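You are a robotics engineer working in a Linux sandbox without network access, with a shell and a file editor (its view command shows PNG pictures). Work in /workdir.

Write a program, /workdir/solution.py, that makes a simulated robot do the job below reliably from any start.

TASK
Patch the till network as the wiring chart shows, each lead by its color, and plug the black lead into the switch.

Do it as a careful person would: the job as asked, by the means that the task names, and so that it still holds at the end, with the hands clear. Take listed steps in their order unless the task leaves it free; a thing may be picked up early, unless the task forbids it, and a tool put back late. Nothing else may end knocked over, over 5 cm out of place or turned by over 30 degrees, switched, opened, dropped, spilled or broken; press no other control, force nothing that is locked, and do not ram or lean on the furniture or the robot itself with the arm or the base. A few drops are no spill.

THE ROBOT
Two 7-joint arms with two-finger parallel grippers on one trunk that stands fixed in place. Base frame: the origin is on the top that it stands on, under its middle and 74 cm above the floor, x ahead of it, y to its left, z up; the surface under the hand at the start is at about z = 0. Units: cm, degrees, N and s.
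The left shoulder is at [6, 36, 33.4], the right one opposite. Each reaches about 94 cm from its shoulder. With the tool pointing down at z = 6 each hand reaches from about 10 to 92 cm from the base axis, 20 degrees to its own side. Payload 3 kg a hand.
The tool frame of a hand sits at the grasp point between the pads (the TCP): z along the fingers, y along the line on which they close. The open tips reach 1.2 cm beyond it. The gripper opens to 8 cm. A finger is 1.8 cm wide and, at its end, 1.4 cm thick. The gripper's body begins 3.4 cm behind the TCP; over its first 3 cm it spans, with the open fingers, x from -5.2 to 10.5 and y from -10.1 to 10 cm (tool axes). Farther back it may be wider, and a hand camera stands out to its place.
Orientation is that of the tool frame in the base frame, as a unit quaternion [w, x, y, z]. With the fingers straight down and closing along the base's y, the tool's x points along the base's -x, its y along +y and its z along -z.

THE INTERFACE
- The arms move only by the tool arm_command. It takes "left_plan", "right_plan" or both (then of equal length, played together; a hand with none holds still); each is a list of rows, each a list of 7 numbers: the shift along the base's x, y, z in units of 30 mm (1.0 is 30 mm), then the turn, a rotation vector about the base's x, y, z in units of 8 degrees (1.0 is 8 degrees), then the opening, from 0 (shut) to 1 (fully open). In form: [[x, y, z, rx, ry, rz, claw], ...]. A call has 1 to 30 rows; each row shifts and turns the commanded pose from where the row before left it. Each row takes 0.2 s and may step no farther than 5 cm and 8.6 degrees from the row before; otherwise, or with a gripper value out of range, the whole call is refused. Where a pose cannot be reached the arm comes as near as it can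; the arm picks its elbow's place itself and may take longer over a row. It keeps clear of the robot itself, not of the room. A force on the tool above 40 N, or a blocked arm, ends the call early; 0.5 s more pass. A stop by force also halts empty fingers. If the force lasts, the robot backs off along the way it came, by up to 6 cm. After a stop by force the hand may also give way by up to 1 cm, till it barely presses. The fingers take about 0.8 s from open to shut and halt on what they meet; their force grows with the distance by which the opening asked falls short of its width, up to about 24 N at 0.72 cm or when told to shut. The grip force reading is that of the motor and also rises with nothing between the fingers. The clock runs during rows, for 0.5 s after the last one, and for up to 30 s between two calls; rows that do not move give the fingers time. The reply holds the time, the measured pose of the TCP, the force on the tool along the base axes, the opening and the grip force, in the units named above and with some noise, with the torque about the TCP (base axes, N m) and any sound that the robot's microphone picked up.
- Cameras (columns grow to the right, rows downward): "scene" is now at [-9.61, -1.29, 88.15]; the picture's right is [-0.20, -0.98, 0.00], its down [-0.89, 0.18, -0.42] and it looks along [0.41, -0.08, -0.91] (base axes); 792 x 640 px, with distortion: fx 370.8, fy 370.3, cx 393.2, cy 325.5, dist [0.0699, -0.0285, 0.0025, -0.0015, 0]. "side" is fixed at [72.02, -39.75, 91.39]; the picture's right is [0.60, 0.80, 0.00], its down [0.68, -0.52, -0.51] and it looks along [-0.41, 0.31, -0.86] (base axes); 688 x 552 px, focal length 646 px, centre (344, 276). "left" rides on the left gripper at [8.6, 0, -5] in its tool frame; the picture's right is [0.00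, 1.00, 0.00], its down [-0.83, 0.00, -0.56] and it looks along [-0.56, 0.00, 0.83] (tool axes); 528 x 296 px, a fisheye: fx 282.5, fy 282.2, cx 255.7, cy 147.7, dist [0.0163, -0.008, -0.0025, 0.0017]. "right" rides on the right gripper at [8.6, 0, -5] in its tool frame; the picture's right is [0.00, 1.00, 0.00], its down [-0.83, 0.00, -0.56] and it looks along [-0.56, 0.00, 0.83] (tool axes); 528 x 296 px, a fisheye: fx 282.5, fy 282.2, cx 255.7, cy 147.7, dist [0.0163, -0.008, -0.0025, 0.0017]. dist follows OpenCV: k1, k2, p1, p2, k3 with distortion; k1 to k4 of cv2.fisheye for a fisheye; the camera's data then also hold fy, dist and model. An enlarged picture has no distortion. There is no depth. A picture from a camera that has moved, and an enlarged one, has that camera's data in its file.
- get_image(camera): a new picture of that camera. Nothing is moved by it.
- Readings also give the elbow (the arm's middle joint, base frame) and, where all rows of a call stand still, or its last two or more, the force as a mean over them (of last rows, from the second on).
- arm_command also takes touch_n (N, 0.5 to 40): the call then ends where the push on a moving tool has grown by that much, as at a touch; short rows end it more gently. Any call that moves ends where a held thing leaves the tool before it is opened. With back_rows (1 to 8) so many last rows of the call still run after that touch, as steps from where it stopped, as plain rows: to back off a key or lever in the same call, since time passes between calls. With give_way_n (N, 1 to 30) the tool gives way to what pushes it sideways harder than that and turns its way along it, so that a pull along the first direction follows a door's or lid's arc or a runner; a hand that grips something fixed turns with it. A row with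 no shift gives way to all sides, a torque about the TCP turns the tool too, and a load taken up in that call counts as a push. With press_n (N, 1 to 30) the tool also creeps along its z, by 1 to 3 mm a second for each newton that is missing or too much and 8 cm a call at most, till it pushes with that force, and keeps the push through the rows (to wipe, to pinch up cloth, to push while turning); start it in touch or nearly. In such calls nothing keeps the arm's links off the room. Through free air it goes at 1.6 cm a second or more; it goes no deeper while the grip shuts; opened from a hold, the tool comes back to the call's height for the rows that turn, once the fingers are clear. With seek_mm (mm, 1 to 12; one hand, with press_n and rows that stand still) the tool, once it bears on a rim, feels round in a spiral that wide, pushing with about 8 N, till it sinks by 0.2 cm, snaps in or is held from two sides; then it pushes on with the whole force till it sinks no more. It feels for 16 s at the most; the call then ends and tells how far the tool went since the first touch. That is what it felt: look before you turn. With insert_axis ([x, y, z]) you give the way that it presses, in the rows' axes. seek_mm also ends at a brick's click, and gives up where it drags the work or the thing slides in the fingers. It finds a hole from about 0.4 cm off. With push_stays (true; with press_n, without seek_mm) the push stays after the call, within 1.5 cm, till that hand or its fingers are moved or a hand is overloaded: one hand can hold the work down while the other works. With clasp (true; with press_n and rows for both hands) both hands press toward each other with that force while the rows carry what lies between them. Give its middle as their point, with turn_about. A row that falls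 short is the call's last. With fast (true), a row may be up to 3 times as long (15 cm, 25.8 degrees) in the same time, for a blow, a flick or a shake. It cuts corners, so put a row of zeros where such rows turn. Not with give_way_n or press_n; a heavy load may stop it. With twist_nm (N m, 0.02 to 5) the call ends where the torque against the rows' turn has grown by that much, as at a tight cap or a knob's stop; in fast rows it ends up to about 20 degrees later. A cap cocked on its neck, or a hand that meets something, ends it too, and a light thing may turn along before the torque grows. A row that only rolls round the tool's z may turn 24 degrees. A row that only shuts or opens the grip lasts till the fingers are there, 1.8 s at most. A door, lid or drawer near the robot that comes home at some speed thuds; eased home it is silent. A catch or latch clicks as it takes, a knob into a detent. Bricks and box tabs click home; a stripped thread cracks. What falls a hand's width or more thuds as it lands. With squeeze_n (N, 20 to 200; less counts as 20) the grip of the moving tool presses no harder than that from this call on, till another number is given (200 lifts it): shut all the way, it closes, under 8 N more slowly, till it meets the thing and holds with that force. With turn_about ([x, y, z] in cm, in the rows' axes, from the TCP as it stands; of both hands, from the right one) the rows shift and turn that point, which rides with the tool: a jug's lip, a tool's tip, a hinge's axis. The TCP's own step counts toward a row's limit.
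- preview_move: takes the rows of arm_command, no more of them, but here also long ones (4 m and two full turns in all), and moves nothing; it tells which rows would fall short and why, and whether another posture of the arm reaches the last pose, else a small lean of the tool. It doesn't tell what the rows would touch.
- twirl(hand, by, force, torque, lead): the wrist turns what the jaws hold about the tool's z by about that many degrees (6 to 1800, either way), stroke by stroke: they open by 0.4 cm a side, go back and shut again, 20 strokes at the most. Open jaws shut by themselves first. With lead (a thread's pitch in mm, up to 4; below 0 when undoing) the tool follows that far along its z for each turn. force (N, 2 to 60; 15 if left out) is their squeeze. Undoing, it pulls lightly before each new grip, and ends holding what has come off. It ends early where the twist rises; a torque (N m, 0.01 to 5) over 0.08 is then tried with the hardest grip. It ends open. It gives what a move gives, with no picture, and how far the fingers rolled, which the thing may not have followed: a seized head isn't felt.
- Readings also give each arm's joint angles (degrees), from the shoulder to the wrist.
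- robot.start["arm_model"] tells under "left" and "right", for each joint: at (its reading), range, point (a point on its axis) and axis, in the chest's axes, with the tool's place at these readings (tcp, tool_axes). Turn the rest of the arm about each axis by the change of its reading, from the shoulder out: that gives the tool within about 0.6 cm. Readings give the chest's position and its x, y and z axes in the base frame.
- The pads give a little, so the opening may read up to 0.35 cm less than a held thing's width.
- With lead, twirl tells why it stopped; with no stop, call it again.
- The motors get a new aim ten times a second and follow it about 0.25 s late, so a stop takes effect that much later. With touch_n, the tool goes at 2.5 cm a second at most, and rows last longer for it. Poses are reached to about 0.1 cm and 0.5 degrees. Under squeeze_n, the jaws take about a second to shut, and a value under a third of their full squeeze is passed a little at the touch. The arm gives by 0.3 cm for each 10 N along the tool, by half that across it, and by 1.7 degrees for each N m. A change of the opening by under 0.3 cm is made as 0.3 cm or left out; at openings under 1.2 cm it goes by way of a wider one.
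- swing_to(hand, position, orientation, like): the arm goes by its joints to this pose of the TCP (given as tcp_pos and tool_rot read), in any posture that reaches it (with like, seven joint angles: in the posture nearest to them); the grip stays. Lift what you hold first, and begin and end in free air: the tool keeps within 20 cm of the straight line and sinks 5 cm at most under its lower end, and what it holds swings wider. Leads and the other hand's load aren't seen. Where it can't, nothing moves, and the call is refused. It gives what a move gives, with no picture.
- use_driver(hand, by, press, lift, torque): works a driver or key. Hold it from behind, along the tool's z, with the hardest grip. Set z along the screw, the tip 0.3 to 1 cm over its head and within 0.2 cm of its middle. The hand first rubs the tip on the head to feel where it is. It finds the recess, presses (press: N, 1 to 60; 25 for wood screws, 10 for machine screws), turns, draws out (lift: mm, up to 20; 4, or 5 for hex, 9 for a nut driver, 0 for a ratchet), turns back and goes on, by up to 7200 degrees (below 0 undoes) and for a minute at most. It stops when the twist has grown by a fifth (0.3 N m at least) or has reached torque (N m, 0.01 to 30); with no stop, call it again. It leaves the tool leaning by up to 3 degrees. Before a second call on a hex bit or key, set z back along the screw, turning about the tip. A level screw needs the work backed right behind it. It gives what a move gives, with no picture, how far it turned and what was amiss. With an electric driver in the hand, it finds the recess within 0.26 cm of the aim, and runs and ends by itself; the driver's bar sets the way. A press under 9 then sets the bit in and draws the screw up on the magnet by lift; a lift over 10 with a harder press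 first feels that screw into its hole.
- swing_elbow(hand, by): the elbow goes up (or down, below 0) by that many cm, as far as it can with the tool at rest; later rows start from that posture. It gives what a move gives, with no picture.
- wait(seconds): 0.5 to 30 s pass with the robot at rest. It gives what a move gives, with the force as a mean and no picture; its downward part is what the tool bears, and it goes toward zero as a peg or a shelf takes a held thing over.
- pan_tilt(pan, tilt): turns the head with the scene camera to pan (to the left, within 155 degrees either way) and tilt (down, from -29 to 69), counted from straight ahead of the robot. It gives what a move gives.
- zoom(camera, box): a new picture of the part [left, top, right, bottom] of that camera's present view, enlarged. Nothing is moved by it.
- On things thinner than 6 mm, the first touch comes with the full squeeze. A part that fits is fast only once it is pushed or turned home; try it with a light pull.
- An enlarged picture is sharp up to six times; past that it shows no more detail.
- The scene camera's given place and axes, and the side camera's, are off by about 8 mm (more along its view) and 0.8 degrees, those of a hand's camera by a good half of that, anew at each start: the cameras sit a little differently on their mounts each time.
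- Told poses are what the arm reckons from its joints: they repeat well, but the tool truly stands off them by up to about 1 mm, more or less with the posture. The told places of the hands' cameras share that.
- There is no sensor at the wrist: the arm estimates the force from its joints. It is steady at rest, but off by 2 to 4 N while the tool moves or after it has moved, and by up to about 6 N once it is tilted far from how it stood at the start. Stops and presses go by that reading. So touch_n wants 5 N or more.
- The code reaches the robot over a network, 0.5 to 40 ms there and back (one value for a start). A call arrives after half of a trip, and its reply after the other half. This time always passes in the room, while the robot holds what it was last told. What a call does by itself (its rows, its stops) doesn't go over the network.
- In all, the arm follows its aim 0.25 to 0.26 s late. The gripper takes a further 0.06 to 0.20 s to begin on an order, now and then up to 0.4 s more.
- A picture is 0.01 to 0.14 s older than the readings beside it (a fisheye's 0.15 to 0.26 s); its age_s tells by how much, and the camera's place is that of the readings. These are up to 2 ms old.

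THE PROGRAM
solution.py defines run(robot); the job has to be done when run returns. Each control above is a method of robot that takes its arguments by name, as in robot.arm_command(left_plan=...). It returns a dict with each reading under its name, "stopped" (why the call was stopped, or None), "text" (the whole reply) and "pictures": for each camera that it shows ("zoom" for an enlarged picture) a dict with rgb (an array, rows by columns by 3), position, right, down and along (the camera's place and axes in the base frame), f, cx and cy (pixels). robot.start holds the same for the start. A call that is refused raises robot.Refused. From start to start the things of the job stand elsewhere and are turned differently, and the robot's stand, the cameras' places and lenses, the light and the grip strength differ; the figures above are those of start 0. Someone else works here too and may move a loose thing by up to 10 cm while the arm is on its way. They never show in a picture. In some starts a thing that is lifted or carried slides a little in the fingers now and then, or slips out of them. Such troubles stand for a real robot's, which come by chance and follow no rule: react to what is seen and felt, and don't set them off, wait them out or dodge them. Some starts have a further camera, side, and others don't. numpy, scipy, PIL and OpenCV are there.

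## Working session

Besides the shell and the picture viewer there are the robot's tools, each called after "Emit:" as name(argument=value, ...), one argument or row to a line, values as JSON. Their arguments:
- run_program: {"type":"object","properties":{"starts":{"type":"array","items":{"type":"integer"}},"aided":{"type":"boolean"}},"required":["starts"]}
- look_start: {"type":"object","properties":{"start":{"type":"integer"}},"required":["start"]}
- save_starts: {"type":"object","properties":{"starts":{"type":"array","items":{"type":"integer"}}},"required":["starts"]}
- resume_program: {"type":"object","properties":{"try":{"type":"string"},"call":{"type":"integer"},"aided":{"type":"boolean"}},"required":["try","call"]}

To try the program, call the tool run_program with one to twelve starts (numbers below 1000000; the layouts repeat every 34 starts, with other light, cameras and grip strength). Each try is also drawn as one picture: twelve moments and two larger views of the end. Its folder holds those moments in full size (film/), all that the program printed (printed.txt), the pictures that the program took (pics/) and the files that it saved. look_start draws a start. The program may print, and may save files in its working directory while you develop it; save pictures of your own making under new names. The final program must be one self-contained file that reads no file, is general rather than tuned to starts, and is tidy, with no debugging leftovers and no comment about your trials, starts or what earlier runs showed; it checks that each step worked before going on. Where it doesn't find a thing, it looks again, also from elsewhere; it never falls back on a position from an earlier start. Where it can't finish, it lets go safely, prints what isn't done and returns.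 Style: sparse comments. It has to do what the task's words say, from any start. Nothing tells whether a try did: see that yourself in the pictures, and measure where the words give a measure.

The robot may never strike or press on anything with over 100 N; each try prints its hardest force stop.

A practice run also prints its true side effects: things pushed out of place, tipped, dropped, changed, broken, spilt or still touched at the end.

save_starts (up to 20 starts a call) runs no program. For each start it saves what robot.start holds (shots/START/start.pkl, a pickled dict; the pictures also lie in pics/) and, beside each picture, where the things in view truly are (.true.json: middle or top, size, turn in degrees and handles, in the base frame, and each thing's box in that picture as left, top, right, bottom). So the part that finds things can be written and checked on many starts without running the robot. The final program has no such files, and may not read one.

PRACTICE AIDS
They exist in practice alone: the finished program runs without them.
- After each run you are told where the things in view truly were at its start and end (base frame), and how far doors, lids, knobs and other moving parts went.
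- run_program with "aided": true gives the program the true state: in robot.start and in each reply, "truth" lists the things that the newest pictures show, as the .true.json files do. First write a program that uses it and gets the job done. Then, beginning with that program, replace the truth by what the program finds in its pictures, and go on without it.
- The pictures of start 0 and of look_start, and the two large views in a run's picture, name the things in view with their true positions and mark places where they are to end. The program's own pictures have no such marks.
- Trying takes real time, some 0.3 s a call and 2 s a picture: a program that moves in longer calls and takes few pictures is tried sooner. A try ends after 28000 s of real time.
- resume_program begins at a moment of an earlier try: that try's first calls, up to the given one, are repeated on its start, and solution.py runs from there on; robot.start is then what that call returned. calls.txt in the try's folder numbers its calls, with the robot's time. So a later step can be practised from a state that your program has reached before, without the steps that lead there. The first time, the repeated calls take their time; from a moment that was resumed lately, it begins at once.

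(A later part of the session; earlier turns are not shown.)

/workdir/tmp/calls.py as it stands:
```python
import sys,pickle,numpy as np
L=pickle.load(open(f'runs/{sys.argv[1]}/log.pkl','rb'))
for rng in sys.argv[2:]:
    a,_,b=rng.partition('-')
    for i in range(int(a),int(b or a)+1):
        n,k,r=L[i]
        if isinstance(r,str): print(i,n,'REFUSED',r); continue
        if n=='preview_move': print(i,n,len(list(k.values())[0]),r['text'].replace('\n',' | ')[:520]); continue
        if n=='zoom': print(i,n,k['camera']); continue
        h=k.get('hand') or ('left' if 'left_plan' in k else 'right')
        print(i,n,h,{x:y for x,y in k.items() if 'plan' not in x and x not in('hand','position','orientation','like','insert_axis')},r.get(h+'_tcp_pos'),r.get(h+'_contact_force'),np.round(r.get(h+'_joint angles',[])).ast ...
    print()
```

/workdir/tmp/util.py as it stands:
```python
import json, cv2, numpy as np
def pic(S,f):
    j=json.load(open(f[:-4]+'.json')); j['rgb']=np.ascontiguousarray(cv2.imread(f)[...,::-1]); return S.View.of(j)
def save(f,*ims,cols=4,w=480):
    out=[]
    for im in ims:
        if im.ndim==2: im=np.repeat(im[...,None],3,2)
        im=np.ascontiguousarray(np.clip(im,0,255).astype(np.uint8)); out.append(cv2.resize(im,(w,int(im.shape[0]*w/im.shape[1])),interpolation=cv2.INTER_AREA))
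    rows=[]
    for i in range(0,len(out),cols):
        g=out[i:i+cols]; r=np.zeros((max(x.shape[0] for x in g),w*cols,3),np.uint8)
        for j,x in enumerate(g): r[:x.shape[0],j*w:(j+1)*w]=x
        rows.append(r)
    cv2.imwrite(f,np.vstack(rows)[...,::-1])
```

```bash
cd /workdir; cat src/p3_arm.py; cat src/p4_setup.py | head -120; ls runs | tail -15
```

```text
# ---------------------------------------------------------------- arms

class Arm:
    """One arm with its camera, driven in the board's frame."""

    def __init__(self, job, name):
        self.job, self.name = job, name
        self.side = 1 if name == 'left' else -1
        self.shoulder = np.array(job.robot.start['chest position']) + [6.0, 36.0 * self.side, 0.0]
        self.mount = np.zeros(6)
        self.opening = min(8.0, float(self.reading('gripper_width')))
        self.holding = False
        self.goal = self.measured(self.wound_yaw())
        lens = View.of(job.robot.start['pictures'][name])
        self.lens = lens.placed(inv(frame(self.goal)) @ lens.T)

    def reading(self, key):
        return np.array(self.job.reply[f'{self.name}_{key}'], float)

    def measured(self, near_yaw):
        T = np.eye(4)
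        T[:3, :3] = Rotation.from_quat(np.roll(self.reading('tool_rot'), -1)).as_matrix() @ FLIP
        T[:3, 3] = self.reading('tcp_pos')
        return coords(T, near_yaw)

    def to_base(self, v):
        board = self.job.board
        return np.concatenate([apply(frame(board), v[..., :3]), v[..., 3:] + [board[3], 0, 0]], -1)

    def to_board(self, v):
        board = self.job.board
        return np.concatenate([apply(inv(frame(board)), v[..., :3]), v[..., 3:] - [board[3], 0, 0]], -1)

    @property
    def aim(self):
        return self.to_board(self.goal)

    @property
    def at(self):
        return self.to_board(self.measured(self.goal[3]))

    @property
    def force(self):
        return self.reading('contact_force') @ frame(self.job.board)[:3, :3]

    def strain(self, v):
        """Below 1 where the arm can take the pose; the yaw counts with its winding."""
        v = self.to_base(v)
        up = frame(v)[..., :3, 2]
        flange = v[..., :3] + 20.7 * up - self.shoulder
        radial = flange - np.sum(flange * up, -1, keepdims=True) * up
        stretch = norm(flange - 8.8 * radial / norm(radial, axis=-1, keepdims=True), axis=-1)
        twist = self.side * (v[..., 3] - bearing(flange)) + 45.0
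        # The idle arm needs more room at the height of its shoulder, and when it is reached past.
        other = flange[..., :2] + [0.0, 2 * self.shoulder[1]]
        past = np.clip(1 - self.side * other[..., 1] / 8, 0, 1.5)
        room = 21 + past * np.interp(v[..., 2], [7, 13], [0.5, 3.7]) + np.interp(v[..., 2], [14, 17], [0, 5])
        return np.max([0.5 + (stretch / 70.5) ** 2 / 2, 26.7 / norm(flange, axis=-1),
                       np.abs(twist) / 152.0, room / norm(other, axis=-1)], 0)

    def effort(self, v):
        """The worst strain on the way down to the pose along the fingers."""
        return np.max([self.strain(backed(v, height)) for height in (0, 6, 12)], 0)

    def cramp(self, v):
        """How far the pose lies within the ring round the arm's own base where its elbow is nearly folded."""
        return np.clip(35 - norm(self.to_base(v)[..., :2] - self.shoulder[:2], axis=-1), 0, None)

    def route(self, start, end, limit):
        """A path that bends and leans away from where the strain would pass the limit, short of the boxes."""
        line = np.linspace(start, end, 10)

        def bends(x):
            ahead, left, pitch, roll = np.pad(x.reshape(4, -1), ((0, 0), (1, 1)))
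            return pose(ahead, left, 0, 0, 3 * pitch, 3 * roll)

        def cost(x):
            path = line + bends(x)
            return np.r_[0.3 * x, np.diff(bends(x), axis=0).ravel() * np.tile([1, 1, 0, 0, 0.4, 0.4], len(line) - 1),
                         300 * np.clip(self.strain(path) - limit, 0, None),
                         10 * np.clip(path[:, 0] - np.maximum(line[:, 0], -4.5), 0, None)]

        return list(line + bends(least_squares(cost, np.zeros(4 * (len(line) - 2)), max_nfev=20).x))

    def way(self, start, end, onward):
        """A route from which the robot says that it can go on through the onward poses; None if there is none."""
        routes = (self.route(start, end, limit) for limit in (0.96, 0.9, 0.85))
        return next((route for route in routes if self.can(route + onward)), None)

    def rows(self, path, step):
        rows, last = [], self.goal
        for v in map(self.to_base, path):
            # Close to its own base the arm swings its elbow about, so it is given more time there.
            stride = min(step, 2.2) if norm(v[:2] - self.shoulder[:2]) < 42 else step
            count = int(max(1, np.ceil(norm(v[:3] - last[:3]) / stride), np.ceil(np.abs(v - last)[3:].sum() / 8.2)))
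            frames = [frame(last + (v - last) * k / count) for k in range(count + 1)]
            for a, b in zip(frames, frames[1:]):
                turn = Rotation.from_matrix(b[:3, :3] @ a[:3, :3].T).as_rotvec(degrees=True)
                rows.append(np.r_[(b - a)[:3, 3] / 3.0, turn / 8.0, self.opening / 8.0].tolist())
            last = v
        return rows

    def can(self, path):
        """Whether the robot says that it can follow the whole path from here."""
        rows = np.array(self.rows(path, 4.5))
        merged = []
        for group in np.array_split(rows, min(len(rows), 30)):
            turn = Rotation.identity()
            for row in group:
                turn = Rotation.from_rotvec(8.0 * row[3:6], degrees=True) * turn
            merged.append(np.r_[group[:, :3].sum(0), turn.as_rotvec(degrees=True) / 8.0, group[-1, 6]].tolist())
        try:
            return 'fall short' not in self.job.robot.preview_move(**{f'{self.name}_plan': merged})['text']
        except self.job.robot.Refused:
            return False

    def move(self, *path, opening=None, step=4.5, rest=0, **options):
        """Follows the path; returns why it was cut short, if it was."""
        if opening is not None:
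            self.opening, self.holding = opening, False
        rows = self.rows(path, step) if path else []
        rows += [[0.0] * 6 + [float(self.opening) / 8.0]] * max(rest, not path)
        for first in range(0, len(rows), 30):
            reply = self.job.robot.arm_command(**{f'{self.name}_plan': rows[first:first + 30]}, **options)
            self.job.reply = reply
            if reply['stopped'] or 'press_n' in options:
                self.goal = self.measured(self.wound_yaw())
                self.holding &= 'left the tool' not in reply['text']
                return reply['stopped'] or ''
        if path:
            self.goal = self.to_base(path[-1])
            miss = self.at - path[-1]
            if norm(miss[:3]) > 0.9 or norm(miss[3:]) > 5:
                self.goal = self.measured(self.wound_yaw())
                return 'out of reach'
        return ''

    def wound_yaw(self):
        """The hand's yaw with its winding, roughly, from the wrist's last joint."""
        return bearing(self.reading('tcp_pos') - self.shoulder) + self.side * self.reading('joint angles')[6]

    def go(self, *path, **options):
        stopped = self.move(*path, **options)
        if stopped:
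            raise Trouble(f'the {self.name} arm did not arrive ({stopped})')

    def swing(self, azimuth, radius, z, yaw):
        """By the joints to an upright pose, with the elbow straight over the arm."""
        upper, fore, out, rise = 32.7, 39.3, radius - 8.8, z + 20.7 - self.shoulder[2]
        span = np.hypot(out, rise)
        elbow = 206.7 - np.degrees(np.arccos((upper ** 2 + fore ** 2 - span ** 2) / (2 * upper * fore)))
        spread = np.arccos((upper ** 2 + span ** 2 - fore ** 2) / (2 * upper * span))
        lean = 75.4 - np.degrees(np.arctan2(rise, out) + spread)
        like = [-self.side * azimuth, lean, 0.0, elbow, 0.0, 180 - lean - elbow, self.side * (yaw - azimuth)]
        goal = pose(*(self.shoulder[:2] + radius * heading(azimuth)), z, yaw)
        orientation = np.roll(Rotation.from_matrix(frame(goal)[:3, :3] @ FLIP).as_quat(), 1)
        self.job.reply = self.job.robot.swing_to(hand=self.name, position=goal[:3].tolist(),
                                                 orientation=orientation.tolist(), like=[float(q) for q in like])
        self.goal = self.measured(self.wound_yaw()) if self.job.reply['stopped'] else goal
        if self.job.reply['stopped']:
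            raise Trouble(f'the {self.name} arm was stopped on its way')

    def shaft(self, v, spare=0):
        """The nearest upright pose above which the hand can go straight up, clear of the robot and the chart."""
        x, y, turn = combinations(*[np.arange(-20, 21, 2.0)] * 2, [0, 20, -20, 45, -45, 90, -90])
        spots = v * [1, 1, 1, 1, 0, 0] + pose(x, y, 0, turn)
        high = spots * [1, 1, 0, 1, 1, 1] + pose(z=TRAVEL_Z)
        reach, trunk = (norm(self.to_base(spots)[:, :2] - middle, axis=1) for middle in (self.shoulder[:2], 0))
        cost = (np.hypot(x, y) + np.abs(turn) / 8 + 300 * np.clip(self.strain(high) - 0.96 + spare / 200, 0, None)
                + 5 * np.clip(33 + spare - reach, 0, None)
                + 3 * np.clip(min(20, norm(self.to_base(v)[:2])) - trunk, 0, None)
                + np.clip(spots[:, 0] - max(v[0], -2), 0, None) + 9 * np.clip(spots[:, 0] - max(v[0], 2), 0, None))
        return spots[cost.argmin()]

    def snagged(self):
        """Whether a lead shows in front of a finger, where it can hang on the ledge behind the pad."""
        ys = self.opening / 2 + np.linspace(0.3, 1.1, 9)
        fingers = grid([-0.9], np.r_[ys, -ys], np.linspace(-0.6, 2.4, 31))[0]
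        fingers[..., 1] += 0.75 * np.sign(fingers[..., 1]) * np.clip(fingers[..., 2] - 0.6, 0, None)
        image, seen = self.look(WIDE).sample(apply(frame(self.at), fingers))
        DBG('   snagged', [np.mean(tint(image, colour) > 0).round(3) for colour in PATCH_COLOURS], self.at, self.force)
        return any(np.mean((tint(image, colour) > 0) & seen) > 0.025 for colour in PATCH_COLOURS)

    def shake_off(self, height):
        """Rises gently to that height, and turns the fingers about for as long as a lead hangs on them."""
        top = np.r_[self.aim[:2], height, self.aim[3:]]
        for turn in (pose(yaw=50), pose(yaw=-50), pose(roll=35), pose(roll=-35)) * 2:
            if 'force' not in self.move(top, step=1, touch_n=10) and not self.snagged():
                return
            low = self.aim - pose(z=1)
            if self.job.clear((low + turn)[None], 8.0)[0] and self.can([low + turn]):
                self.move(low, low + turn, opening=8.0, touch_n=SNAG)

    def rise(self):
        """Up to travelling height: straight, else farther out from the shoulder, else by the joints."""
        guard = {'touch_n': SNAG} if self.goal[2] < CLEAR_Z + 1.5 else {}
        for spare, low, high in ((0, 9, 1), (4, 5, 8), (9, 5, 8), (15, 3, 8)):
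            if self.goal[2] > TRAVEL_Z - high:
                return
            if self.goal[2] > 8 and self.reading('joint angles')[5] < -25:
                break
            lifted = self.aim + pose(z=np.clip(low - self.goal[2], 0, 6))
            spot = self.shaft(lifted, spare)
            if 'force' in self.move(lifted, spot, np.r_[spot[:2], TRAVEL_Z, spot[3:]], **guard):
                self.shake_off(max(self.goal[2] + 3, CLEAR_Z))
        if self.goal[2] < 8:
            self.move(self.aim - pose(np.clip(self.aim[0] + 10, 0, 8)), step=1.5, touch_n=SNAG)
        spot = self.shaft(self.aim, 4)
        self.swing_round(self.to_base(np.r_[spot[:2], TRAVEL_Z, spot[3:]]))

    def swing_round(self, goal):
        """Round the arm's own base to an upright pose in the base frame."""
        start, end = (np.array([bearing(v[:2] - self.shoulder[:2]), norm(v[:2] - self.shoulder[:2]), v[2], v[3]])
                      for v in (self.goal, goal))
        for share in np.linspace(0, 1, 2 + int(abs(end[0] - start[0]) / 75))[1:]:
            self.swing(*(start + share * (end - start)))

    def travel(self, target, opening):
        """Up, across and down to the target."""
        self.rise()
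        spot = self.shaft(target)
        self.swing_round(self.to_base(np.r_[spot[:2], TRAVEL_Z, spot[3:]]))
        path = [np.r_[spot[:2], target[2:]], target]
        if not self.can(path):
            raise Trouble(f'the {self.name} arm cannot get there')
        self.go(*path, opening=opening, rest=2)

    def park(self):
        azimuth = PARK_AZIMUTH * self.side
        spot = pose(*(self.shoulder[:2] + PARK_REACH * heading(azimuth)), PARK_Z, azimuth)
        if norm(self.goal - spot) > 0.5:
            self.rise()
            self.swing_round(spot)

    def zoom_on(self, point, span):
        """The zoom that shows so many cm round a point of the hand's frame."""
        x, y, z = apply(inv(self.lens.T @ frame(self.mount)), point)
        return np.degrees([np.arctan2(x, np.hypot(y, z)), np.arctan2(y, z), span / norm([x, y, z])])

    def picture(self, zoom):
        """A zoomed picture as the robot tells it, in the base frame."""
        column, row, width = self.lens.f * np.radians(zoom) + np.r_[self.lens.centre, 0]
        row = min(row, len(self.lens.rgb) - 3)
        box = np.round([column - width / 2, row - 2, column + width / 2, row + 2]).tolist()
        return View.of(self.job.robot.zoom(camera=self.name, box=box)['pictures']['zoom'])

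    def look(self, zoom):
        view = self.picture(zoom)
        return view.placed(inv(frame(self.job.board)) @ view.T @ frame(self.mount))


# ---------------------------------------------------------------- the job

@dataclass
class Grasp:
    cost: float
    kind: str
    arm: Arm
    hand: np.ndarray
    opening: float
    direct: bool
    plug: Plug
    port: int

    @property
    def pinch(self):
        """The step of the cable that lies between the fingers."""
        return norm(self.plug.cable - self.hand[:2], axis=1).argmin()

    @property
    def beyond(self):
        """The length of lead from the fingers to the plug's front."""
        return 0.5 * self.pinch - TAIL

    @property
    def onward(self):
        """The bearing of the cable, towards the plug, at the fingers."""
        return bearing(self.plug.cable[self.pinch - 2] - self.plug.cable[self.pinch + 2])


class Job:
    def __init__(self, robot):
        self.robot, self.reply = robot, robot.start
        self.board = pose()
        self.ports = PORTS.copy()
        self.arms = [Arm(self, 'left'), Arm(self, 'right')]
        self.scene = None
        self.scene_fix = np.eye(4)
        self.wiring = None
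        self.marks = None
        self.plugged, self.home = set(), set()
        self.history, self.blocked = [], []
        self.doubts, self.turns, self.searches = Counter(), Counter(), 0

    def park(self):
        for arm in self.arms:
            arm.park()

    def scene_zoom(self, corners):
        """The scene camera's zoom on the given points, in the board's frame."""
        pixels = self.scene.placed(self.scene_fix @ self.scene.T).project(corners)
        size = np.array(self.scene.rgb.shape[1::-1])
        box = np.r_[np.clip(pixels.min(0), 0, size - 20), np.clip(pixels.max(0), 20, size)]
        view = View.of(self.robot.zoom(camera='scene', box=box.round().tolist())['pictures']['zoom'])
        return view.placed(self.scene_fix @ view.T)

    def locate_board(self, aside):
        for pan, tilt in ((0, 62), (35, 55), (-35, 55), (0, 45), (70, 55), (-70, 55)):
            self.reply = self.robot.pan_tilt(pan=pan + aside, tilt=tilt - abs(aside) / 3)
            self.scene = View.of(self.robot.get_image(camera='scene')['pictures']['scene'])
            board = find_board(self.scene, (30, 0), 75, 0.3)
            if board is None:
                continue
            self.scene_fix = inv(frame(board))
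            view = self.scene_zoom(block([-5, 14], [-15, -52], [BOX_TOP]))
            shift = find_board(view, (4, SWITCH_MIDDLE), 20, 0.08)
            if shift is not None:
                self.board = coords(frame(board) @ frame(shift))
                self.scene_fix = inv(frame(self.board))
                return
        raise Trouble('the switch was not found')

    def read_wiring(self):
        for left, right in ((15, -50), (25, -20), (-5, -65)):
            self.wiring = read_chart(self.scene_zoom(block([22], [left, right], [8, 27])))
            if self.wiring:
                self.wiring['black'] = [POWER]
                return
        raise Trouble('the wiring chart could not be read')

    def calibrate(self):
        """Finds the ports and how each hand's camera sits, from several views of the ports."""
        def stations(y, swing):
            return [pose(-4, y, 13, 0, 8)] + [pose(-5, y - yaw / 8, 11, yaw, 8) for yaw in (-swing, swing)]

        def awkwardness(arm, y, swing):
            return max(0.93, arm.strain(np.array(stations(y, swing))).max()) - swing / 2000 + arm.side * y / 1e4

        def plan(arm):
            middles = (-6.6, -30.7)
            y, swing = min(product(middles, (40, 30, 20)), key=lambda option: awkwardness(arm, *option))
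            other = pose(-4, sum(middles) - y, 13)
            return stations(y, swing) + [other if arm.strain(other) < 0.98 else pose(-3.2, y, 8, 0, 5)]

        views = []
        for arm, path in sorted(((arm, plan(arm)) for arm in self.arms), key=lambda item: item[1][0][1]):
            if not views:
                self.find_switch_from_above(arm)
            arm.travel(path[0], 8.0)
            for station in path:
                arm.move(station, rest=2)
                views.append((arm, arm.picture(NEAR)))
            self.adjust(views)
            arm.park()
        self.align_scene()

    def align_scene(self):
        """Corrects the scene camera's told place by where it shows the ports."""
        view = self.scene_zoom(block([-3, 3], [3, -46], [3.4]))
        found = [(port, find_port(view, port, 1.1, False)) for port in self.ports[:POWER]]
        seen = [(port, view.project(spot)) for port, spot in found if spot is not None]
        if len(seen) >= 5:
            ports, pixels = map(np.array, zip(*seen))

            def fix(x):
                return frame(pose(0, -20, 3.4)) @ frame(x) @ frame(pose(0, 20, -3.4))

            def cost(x):
                error = (view.placed(fix(x) @ view.T).project(ports) - pixels).ravel() / view.scale(ports[0]) / 0.05
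038_start1040
038_start1041
038_start1042
039_start1033
039_start1035
039_start1036
039_start1037
039_start1041
039_start1043
039_start1044
039_start1045
039_start1046
039_start1047
039_start1048
039_start1049
```

```bash
cd /workdir; ls runs/039_start1047; grep -n "destinations\|^.*DO " runs/039_start1047/detail.txt | head -90; python3 tmp/calls.py 039_start1047 422-452
```

```text
calls.txt
detail.txt
film
film.png
log.pkl
pics
printed.txt
solution.py
16:[50 83s] DO yellow 0 plug left [ -6.  13.   1. -90.   7.   0.] False
23:[63 109s] destinations 0 200 [-17. -28. 105.] 23.3 0.86
32:[77 153s] DO yellow 0 plug right [-18. -28.   1. 142.   0.   0.] True
68:[131 291s] DO red 7 slide left [ -6. -30.   1.   0.   0.   0.] False
82:[149 331s] DO red 7 cable left [-10. -28.   2. -99. -12.   5.] False
87:[162 350s] destinations 0 200 [ -15.  -42. -116.] 7.3 0.85
96:[174 378s] DO red 7 cable right [-10. -31.   1. 231.   0.   0.] False
102:[188 399s] destinations 0 200 [ -17.  -46. -114.] 9.6 0.69
111:[200 428s] DO red 7 plug left [ -21.  -40.    1. -154.    0.    0.] True
136:[235 501s] DO red 2 slide right [-6. -5.  1.  0.  0.  0.] False
152:[259 559s] DO yellow 6 plug left [-12. -40.   1. -85.   0.   0.] True
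180:[305 653s] DO red 2 cable right [-12. -30.   1. 120.   0.   0.] False
193:[329 699s] DO red 2 plug right [-11. -15.   2.  58.   0.   0.] True
214:[360 765s] DO yellow 6 plug left [-19. -42.   2. -93.   0.  -5.] True
233:[391 834s] DO green 4 plug left [-15. -29.   2. -96.   0.   0.] True
250:[422 901s] DO yellow 0 cable left [ -9. -32.   1. -23.   0.   0.] False
269:[465 974s] DO yellow 0 cable right [-13. -26.   1.  86.   0.   0.] False
281:[494 1030s] DO yellow 0 cable right [-13. -36.   1.  78.   0.   0.] False
293:[522 1082s] DO yellow 0 cable left [ -12.  -35.    1. -120.    0.    0.] False
305:[550 1136s] DO yellow 0 cable right [-13. -40.   1.  98.   0.   0.] False
317:[578 1188s] DO yellow 0 cable right [-12. -37.   1. 246.   0.   0.] False
330:[606 1246s] DO yellow 0 cable right [-11. -37.   1.  67.   0.   0.] False
342:[634 1298s] DO yellow 0 cable left [ -11.  -41.    1. -247.    0.    0.] False
354:[662 1352s] DO yellow 0 cable left [-12. -39.   1. -97.   0.   0.] False
366:[690 1405s] DO yellow 0 cable right [-10. -43.   1. 149.   0.   0.] False
378:[718 1459s] DO yellow 0 cable right [-11. -35.   1.  63.   0.   0.] False
390:[746 1511s] DO yellow 0 cable left [-11. -42.   1. -45.   0.   0.] False
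404:[777 1565s] DO yellow 0 cable right [-11. -40.   1.  90.   0.   0.] False
416:[805 1616s] DO yellow 0 cable right [-10. -36.   1. 242.   0.   0.] False
428:[833 1670s] DO yellow 0 cable right [-10. -36.   1.  61.   0.   0.] False
440:[854 1718s] DO yellow 0 cable left [ -10.  -43.    1. -219.    0.    0.] False
452:[882 1772s] DO yellow 0 cable left [ -11.  -37.    1. -110.    0.    0.] False
464:[910 1825s] DO yellow 0 cable right [-11. -40.   1.  91.   0.   0.] False
476:[938 1878s] DO yellow 0 cable right [-10. -43.   1. -12.   0.   0.] False
488:[966 1932s] DO yellow 0 cable left [-11. -40.   1. -85.   0.   0.] False
500:[994 1984s] DO yellow 0 cable right [-10. -43.   1. 148.   0.   0.] False
511:[1022 2043s] DO green 1 plug left [-12.  13.   2.  76. -20.   0.] False
518:[1034 2060s] destinations 0 200 [-5. 14. 90.] 24.2 0.00
525:[1050 2106s] DO green 1 plug left [  -5.   13.    1. -105.    7.    0.] False
532:[1062 2124s] destinations 0 200 [ -5.  14. 104.] 23.7 -0.00
539:[1078 2169s] DO green 1 plug left [ -5.  13.   1.  75. -10.   0.] False
546:[1090 2184s] destinations 0 200 [ -5.  14. 105.] 23.8 0.00
551:[1101 2211s] DO green 1 cable right [ -6. -23.   1. 165. -12.   0.] False
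564:[1125 2252s] DO green 1 cable right [ -5. -24.   1. -11.  12.   0.] False
577:[1153 2302s] DO green 1 plug left [  -5.   13.    1. -111.    7.    0.] False
584:[1165 2320s] destinations 0 200 [-5. 14. 98.] 23.5 -0.00
591:[1181 2362s] DO green 1 plug left [ -5.  13.   1.  78. -10.   0.] False
598:[1193 2378s] destinations 0 82 [ -5.  14. 121.] 25.2 -0.00
605:[1209 2419s] DO green 1 plug left [  -4.   13.    1. -105.    7.    0.] False
612:[1221 2436s] destinations 0 200 [ -5.  14. 104.] 23.9 -0.00
619:[1237 2482s] DO green 1 plug left [ -5.  13.   1.  76. -10.   0.] False
626:[1249 2498s] destinations 0 200 [ -5.  14. 105.] 23.9 0.00
633:[1265 2539s] DO green 1 cable left [ -5.  10.   1.  76. -12.   0.] False
638:[1277 2554s] destinations 0 181 [ -5.  14. 106.] 25.3 -0.00
645:[1293 2596s] DO green 1 plug left [  -4.   13.    1. -102.    7.    0.] False
652:[1305 2613s] destinations 0 200 [ -5.  14. 106.] 23.9 0.00
659:[1321 2660s] DO green 1 plug left [ -5.  14.   1.  76. -10.   0.] False
666:[1333 2675s] destinations 0 79 [ -5.  14. 120.] 25.3 -0.00
673:[1349 2717s] DO green 1 cable left [  -5.    9.    1. -105.   12.    0.] False
679:[1362 2735s] destinations 0 200 [-5. 14. 90.] 25.7 0.00
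686:[1378 2780s] DO green 1 plug left [  -5.   12.    1. -105.    7.    0.] False
693:[1390 2798s] destinations 0 200 [-5. 12. 43.] 25.0 0.00
700:[1415 2844s] DO green 1 plug left [ -4.  13.   1.  73. -10.   0.] False
707:[1427 2858s] destinations 0 200 [-7. 14. 86.] 24.2 -0.00
714:[1443 2906s] DO green 1 plug left [ -7.  13.   1. -99.   7.   0.] False
722:[1462 2947s] DO green 1 plug left [ -7.  13.   1.  81. -10.   0.] False
729:[1474 2962s] destinations 0 200 [-5. 14. 94.] 23.4 -0.00
736:[1490 3003s] DO green 1 cable left [ -6.  10.   1.  76. -12.   0.] False
741:[1502 3019s] destinations 0 182 [ -5.  14. 106.] 25.2 -0.00
748:[1518 3060s] DO green 1 plug left [-4. 13.  1. 77.  0.  0.] False
755:[1530 3076s] destinations 0 80 [-5. 14. 90.] 23.7 0.00
762:[1546 3119s] DO green 1 cable left [  -6.    9.    1. -103.   12.    0.] False
767:[1558 3136s] destinations 0 200 [-7. 16. 92.] 25.7 -0.00
774:[1574 3182s] DO green 1 plug left [ -7.  14.   1.  82. -10.   0.] False
781:[1586 3196s] destinations 0 200 [-5. 14. 95.] 23.8 -0.00
788:[1602 3237s] DO green 1 plug left [  -5.   13.    1. -104.    7.    0.] False
795:[1614 3255s] destinations 0 200 [-5. 12. 60.] 24.8 -0.00
802:[1630 3301s] DO green 1 plug left [ -6.  11.   1.  60. -10.   0.] False
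809:[1642 3316s] destinations 0 200 [-5. 12. 88.] 24.3 -0.00
816:[1658 3357s] DO green 1 plug left [  -5.   11.    1. -110.    7.    0.] False
823:[1670 3378s] destinations 0 200 [-5. 12. 99.] 24.7 -0.00
830:[1686 3425s] DO green 1 cable left [ -6.   8.   1.  68. -12.   0.] False
835:[1698 3441s] destinations 0 200 [-5. 14. 81.] 24.7 0.00
842:[1714 3482s] DO green 1 plug left [ -5.  13.   1.  73. -10.   0.] False
849:[1726 3497s] destinations 0 200 [-7. 14. 86.] 24.1 -0.00
856:[1742 3541s] DO green 1 plug left [  -7.   13.    1. -102.    7.    0.] False
863:[1760 3560s] destinations 0 200 [-5. 12. 62.] 24.7 -0.00
870:[1776 3604s] DO green 1 plug left [ -5.  11.   1.  64. -10.   0.] False
877:[1788 3617s] destinations 0 200 [-5. 12. 93.] 24.4 -0.00
884:[1804 3658s] DO green 1 plug left [  -5.   11.    1. -114.    7.    0.] False
422 swing_to left {} [35.73, 62.81, 38.0] [-1.1, -1.4, -1.5] [-42, -28, 0, 140, 0, 68, 0] None
423 swing_to left {} [43.74, 30.9, 35.53] [-1.9, -0.6, 1.4] [7, -31, 1, 145, 0, 65, 17] None
424 swing_to left {} [25.56, 5.64, 33.02] [-0.7, -1.1, -0.9] [58, -33, 0, 151, 0, 62, 35] None
425 preview_move 10 every row is in reach
426 arm_command left {} [25.57, 5.67, 13.32] [-0.5, -0.7, 1.8] [56, -7, 1, 163, 0, 24, 34] None
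427 zoom left
428 preview_move 6 every row is in reach
429 arm_command left {} [25.47, 5.18, 8.32] [0.2, 0.3, 0.4] [56, 4, 2, 162, -1, 14, 36] None
430 zoom left
431 preview_move 4 every row is in reach
432 arm_command left {} [25.5, 5.12, 5.21] [-2.2, 0.0, 0.4] [56, 11, 1, 161, -3, 8, 37] None
433 arm_command left {'touch_n': 12} [25.49, 5.13, 2.11] [-1.8, -0.9, 0.4] [57, 18, 0, 159, -3, 3, 38] None
434 arm_command left {} [25.49, 5.13, 2.11] [-1.1, -0.8, 0.5] [57, 18, 0, 159, -3, 3, 38] None
435 preview_move 7 every row is in reach
436 arm_command left {'touch_n': 10} [27.32, 0.76, 3.77] [-7.0, 1.7, -2.6] [68, 18, -6, 152, 13, 11, 68] None
437 arm_command left {} [27.16, 0.95, 3.64] [-3.8, 1.2, -0.4] [68, 18, -6, 152, 13, 11, 68] None
438 arm_command left {'touch_n': 10} [27.44, 0.8, 5.08] [-4.6, 1.4, -2.6] [70, 16, -9, 152, 11, 13, 70] None
439 arm_command left {} [27.38, 0.93, 4.96] [-3.3, 2.0, 0.7] [70, 16, -9, 152, 11, 14, 70] None
440 arm_command left {'touch_n': 10} [27.42, 1.13, 6.91] [-1.4, 1.9, -5.0] [71, 12, -11, 153, 8, 17, 73] stopped in row 3 (left hand): the force on the tool changed by as much as was asked; the commanded pose now lies on the row's line, as far along as th
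441 preview_move 7 every row is in reach
442 arm_command left {'touch_n': 15.0} [27.22, 0.81, 6.09] [-12.3, -4.2, 1.1] [82, 14, -19, 152, 20, 16, 112] None
443 arm_command left {'touch_n': 10} [26.92, 1.12, 6.87] [-4.6, 0.2, -1.8] [80, 12, -18, 152, 17, 18, 102] stopped in row 3 (left hand): the force on the tool changed by as much as was asked; the commanded pose now lies on the row's line, as far along as th
444 preview_move 7 every row is in reach
445 arm_command left {'touch_n': 15.0} [27.29, 1.93, 5.53] [2.1, 3.8, 0.0] [71, 14, -11, 153, 6, 16, 65] stopped in row 8 (left hand): the force on the tool changed by as much as was asked; the commanded pose now lies on the row's line, as far along as th
446 arm_command left {'touch_n': 10} [27.39, 2.11, 6.61] [0.3, 4.0, -1.1] [72, 12, -12, 153, 5, 19, 69] stopped in row 3 (left hand): the force on the tool changed by as much as was asked; the commanded pose now lies on the row's line, as far along as th
447 preview_move 5 every row is in reach
448 arm_command left {'touch_n': 15.0} [27.32, 1.9, 5.81] [0.5, -1.4, -0.1] [76, 26, -14, 128, -3, 63, 77] None
449 arm_command left {'touch_n': 10} [27.33, 1.57, 8.42] [0.2, 1.7, -2.0] [74, 13, -14, 144, -1, 41, 78] stopped in row 5 (left hand): the force on the tool changed by as much as was asked; the commanded pose now lies on the row's line, as far along as th
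450 preview_move 5 every row is in reach
451 arm_command left {'touch_n': 15.0} [27.23, 2.14, 6.65] [0.1, 2.1, -5.6] [65, 11, -5, 157, 17, 8, 62] stopped in row 6 (left hand): the force on the tool changed by as much as was asked; the commanded pose now lies on the row's line, as far along as th
452 arm_command left {'touch_n': 10} [27.25, 2.12, 7.56] [0.8, -0.8, -0.3] [68, 10, -9, 156, 12, 14, 67] stopped in row 3 (left hand): the force on the tool changed by as much as was asked; the commanded pose now lies on the row's line, as far along as th
```

```bash
cd /workdir; cat runs/039_start1047/printed.txt | head -40; sed -n 1,70p runs/039_start1047/detail.txt | cut -c1-200; cat tmp/scenes.py
```

```text
Not done: yellow in TILL, green in PRINTER, black in POWER
real 5175 cpu 424 calls 2332
[25 27s] adjust 16 16 [34.21 37.2   0.57] [ 0.22 -0.18  1.07] [-0. -0. -0.]
[40 58s] adjust 32 32 [34.53 37.16  0.01] [ 0.31 -0.17  1.09] [-0.11  0.44 -0.5 ]
[44 66s] scene fix 8 [ 0.29  0.07 -0.43 -0.15 -0.01 -0.19] 0.213
[45 66s]    option 22.4 yellow 0 [ -7.6   14.46 100.78] cable right [ -5.14 -14.63   1.71 263.37 -25.     5.  ] 2.0 False
[45 66s]    option 11.9 yellow 6 [ -2.32 -34.   -84.63] slide left [ -3.15 -27.8    1.44   0.     8.     0.  ] 0.0 False
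[45 66s]    option 55.0 green 1 [-11.03  15.13  93.12] cable right [-10.95 -11.22   1.42  92.21  12.     0.  ] 2.0 False
[45 66s]    option 39.2 green 4 [-10.55 -33.56 -89.29] plug left [-10.57 -31.96   1.33 -89.29   0.     0.  ] 3.0 True
[45 66s]    option 20.9 red 2 [-3.29  7.63 82.78] plug left [ -3.48   6.13   1.47  82.78 -10.     0.  ] 3.0 False
[45 66s]    option 25.3 red 7 [ -4.96 -41.22 -88.97] plug left [ -5.15 -39.63   1.98 -88.97   0.     9.  ] 2.2 True
[50 83s]    option 1.7 yellow 0 [-5.72 14.68 90.24] plug left [ -5.71  13.13   1.43 -89.76   7.     0.  ] 3.0 False
[50 83s]    option 11.9 yellow 6 [ -2.32 -34.   -84.63] slide left [ -3.15 -27.8    1.44   0.     8.     0.  ] 0.0 False
[50 83s]    option 48.5 green 1 [-11.36  15.39  92.63] plug left [-11.3   14.02   1.57  92.63 -20.     0.  ] 3.0 False
[50 83s]    option 39.2 green 4 [-10.55 -33.56 -89.29] plug left [-10.57 -31.96   1.33 -89.29   0.     0.  ] 3.0 True
[50 83s]    option 22.9 red 2 [-3.29  7.63 82.78] plug left [ -3.47   6.22   1.99  82.78 -10.     0.  ] 3.0 False
[50 83s]    option 25.3 red 7 [ -4.96 -41.22 -88.97] plug left [ -5.15 -39.63   1.98 -88.97   0.     9.  ] 2.2 True
[50 83s] DO yellow 0 plug left [ -6.  13.   1. -90.   7.   0.] False
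[54 96s]    fit [-5.75 13.9   0.74 89.85 12.66  1.62] 0.59 1 []
[56 96s]    plan plug [ -5.76  12.56   1.51 -90.15  14.     0.  ] 3.0 9.342
[58 98s]    fit [-5.74 14.71  0.72 89.94  0.06 -0.38] 0.86 1 []
[59 98s]    plan plug [ -5.74  13.17   1.44 -90.06   7.     0.  ] 3.0 7.397
[61 105s]    down [-0.07  0.02  0.01] [-0.4 -0.7  0.6]
[62 106s]    width 1.42
[63 109s] destinations 0 200 [-17. -28. 105.] 23.3 0.86
[72 141s]    snagged [np.float64(0.0), np.float64(0.0), np.float64(0.0)] [-16.68 -29.25  11.03 -75.11   7.2    0.04] [-1.4 -1.4 -0.9]
[72 141s] plugged set() home set()
[77 153s]    option -6.0 yellow 0 [-19.65 -26.9  142.5 ] plug right [-18.38 -27.88   1.33 142.5    0.     0.  ] 3.0 True
[77 153s]    option 9.0 yellow 6 [  0.6  -65.37 -83.46] plug left [  0.37 -63.79   1.58 -83.46   0.     5.  ] 3.0 True
[77 153s]    option 55.6 green 1 [-6.75 17.41 79.31] cable right [-11.14 -17.32   1.26 101.96   0.     0.  ] 2.0 False
[77 153s]    option 39.5 green 4 [-10.53 -31.01 -89.29] plug left [-10.55 -29.42   1.33 -89.29   0.     0.  ] 3.0 True
[77 153s]    option 27.9 red 2 [-3.26  7.63 82.78] plug left [ -3.45   6.13   1.47  82.78 -10.     0.  ] 3.0 False
[77 153s]    option 18.3 red 7 [ -4.92 -41.23 -87.4 ] plug left [ -5.15 -39.64   1.98 -87.4    0.     9.  ] 2.2 True
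[77 153s] DO yellow 0 plug right [-18. -28.   1. 142.   0.   0.] True
[82 165s]    fit [-20.02 -26.74   0.64 142.58   0.7   -0.18] 0.82 1 []
[83 165s]    plan plug [-18.75 -27.71   1.33 142.58   0.     0.  ] 3.0 0.0
[85 167s]    fit [-19.93 -26.82   0.74 142.33  -0.23  -0.62] 1.0 1 []
[86 167s]    plan plug [-18.66 -27.8    1.38 142.33   0.     0.  ] 3.0 0.0
[88 170s]    down [ 0.05 -0.03  0.09] [0.3 1.7 0.5]
[89 171s]    width 1.39
[91 173s]    held [ 1.8   0.03 -0.7  -1.22 11.66 -1.25] 1.0 1.39 []
[95 190s]    held [ 2.    0.02 -0.65  1.48 17.11  0.8 ] 0.981 1.39 []
[98 212s]    push {'press_n': 27, 'seek_mm': 3} ['the right tool went since the first touch: [0.23, 0.07, 0.21]'] [ -2.41   0.07   4.95  -1.67 -17.48  -0.95] [-9.1  1.3  7.4]
[98 212s]    depth 0.615 pitch 0 False [ 1.11  0.01  0.34  0.13 -0.39  0.34] [-9.1  1.3  7.4] []
[99 213s]    push {'press_n': 30} [] [ -2.41   0.07   4.95  -1.67 -17.48  -0.95] [-11.4   0.6   8.2]
[100 214s]    push {'press_n': 30} [] [ -2.4    0.06   4.95  -1.45 -17.59  -1.03] [-12.3   3.9   7.3]
[101 216s]    push {'press_n': 2} [] [ -2.43   0.04   4.92  -1.64 -16.9   -0.82] [-1.3  7.1  4.9]
[104 219s]    held [ 1.85  0.02 -0.61  1.2  16.26  0.57] 0.971 1.39 []
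[107 238s]    push {'press_n': 27, 'seek_mm': 3} ['the right tool went since the first touch: [0.48, -0.01, 0.81]'] [ -2.29   0.02   4.95  -0.88 -17.94  -0.37] [-11.7   6.7  -2.5]
[107 238s]    depth 0.615 pitch 0 False [ 1.11 -0.01  0.8   0.53 -1.7   0.57] [-11.7   6.7  -2.5] []
[108 239s]    push {'press_n': 30} [] [ -2.29   0.02   4.95  -0.88 -17.94  -0.37] [-11.4   6.3  -2.9]
[109 239s]    push {'press_n': 30} [] [ -2.28   0.02   4.96  -1.02 -18.3   -0.51] [-18.1   4.6  -0.6]
[110 241s]    push {'press_n': 2} [] [ -2.34  -0.07   4.92  -0.25 -17.61  -0.04] [ 0.1 18.3 -7.7]
[113 244s]    held [ 1.88 -0.01 -0.67 -1.41 16.49 -1.02] 0.981 1.39 []
   # 116 stopped in row 8 (right hand): the force on the tool passed its limit at 40 N (the readings are from after the []
[116 256s]    push {'press_n': 27, 'seek_mm': 3} ['the right tool went since the first touch: [0.31, 0.05, 0.02]'] [ -2.26  -0.02   5.     0.07 -19.45   0.48] [-1.8 -4.5  2.5]
[116 256s]    depth 0.652 pitch 0 False [ 1.15  0.03  0.07 -1.7  -3.   -1.  ] [-1.8 -4.5  2.5] []
[117 257s]    push {'press_n': 30} [] [ -2.26  -0.03   5.01   0.31 -19.81   0.52] [-9.   0.4  2.8]
[118 258s]    push {'press_n': 30} [] [ -2.26  -0.03   5.01   0.31 -19.81   0.52] [-9.3  0.4  3.3]
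[119 260s]    push {'press_n': 2} [] [ -2.27  -0.06   5.     0.57 -19.45   0.68] [-2.5  8.9 -0.6]
the yellow plug does not go into TILL; looking again
[127 271s]    snagged [np.float64(0.0), np.float64(0.0), np.float64(0.0)] [ -9.94  -0.12  11.22   0.31 -19.56   0.52] [0.9 1.5 0. ]
[127 271s] plugged set() home set()
[131 291s]    option 36.0 yellow 0 [-7.62  5.99 55.75] cable right [-13.82 -19.     1.26 104.5    0.     0.  ] 2.0 False
[131 291s]    option 24.7 yellow 6 [ -4.37 -39.03 -67.25] slide left [ -7.82 -31.57   1.45   0.     0.     0.  ] 0.0 False
[131 291s]    option 52.4 green 1 [-7.64 17.56 82.17] cable right [-11.25 -16.84   1.26  99.57   0.     0.  ] 2.0 False
[131 291s]    option 35.0 green 4 [-10.32 -31.01 -86.43] plug left [-10.42 -29.29   1.95 -86.43   7.     0.  ] 3.0 True
[131 291s]    option 9.9 red 2 [-3.28  7.64 83.  ] plug left [ -3.47   6.14   1.47  83.   -10.     0.  ] 3.0 False
[131 291s]    option 7.4 red 7 [ -7.04 -41.18 -95.  ] slide left [ -6.38 -29.97   1.45   0.     0.     0.  ] 0.0 False
[131 291s] DO red 7 slide left [ -6. -30.   1.   0.   0.   0.] False
[137 301s]    plan slide [ -6.27 -29.98   1.45   0.     0.     0.  ] 0.0 11.39
[140 303s]    plan slide [ -6.29 -29.98   1.45   0.     0.     0.  ] 0.0 11.346
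"""scenes.py RUN cols first last [stride]: scene zooms of a run without log"""
import sys,glob,json; sys.path.insert(0,'tmp')
from util import *
run,cols,a,b=sys.argv[1],*map(int,sys.argv[2:5]); st=int(sys.argv[5]) if len(sys.argv)>5 else 1
fs=sorted(glob.glob(f'runs/{run}/pics/*_zoom.json'),key=lambda f:int(f.split('/')[-1].split('_')[0])); ims=[]; ns=[]
for f in fs:
    n=int(f.split('/')[-1].split('_')[0]); j=json.load(open(f))
    if j['position'][2]>70 and a<=n<=b: ns.append((n,f))
print([n for n,_ in ns])
for n,f in ns[::st]:
    im=cv2.imread(f[:-5]+'.png')[...,::-1]; h,w=im.shape[:2]; im=np.ascontiguousarray(im[int(.2*h):int(.8*h),int(.05*w):int(.85*w)])
    cv2.putText(im,str(n),(5,30),0,1.1,(255,0,255),2); ims.append(im)
save('tmp/a.png',*ims,cols=cols,w=1560//cols)
```

```bash
cd /workdir; python3 tmp/scenes.py 039_start1047 3 0 12 2>&1 | tail -3
```

```text
[8, 9]
```

```bash
cd /workdir; python3 tmp/scenes.py 039_start1047 3 40 520 2 2>&1 | tail -3
```

```text
[53, 54, 96, 158, 178, 205, 234, 271, 292, 346, 372, 399, 431, 464, 508]
```

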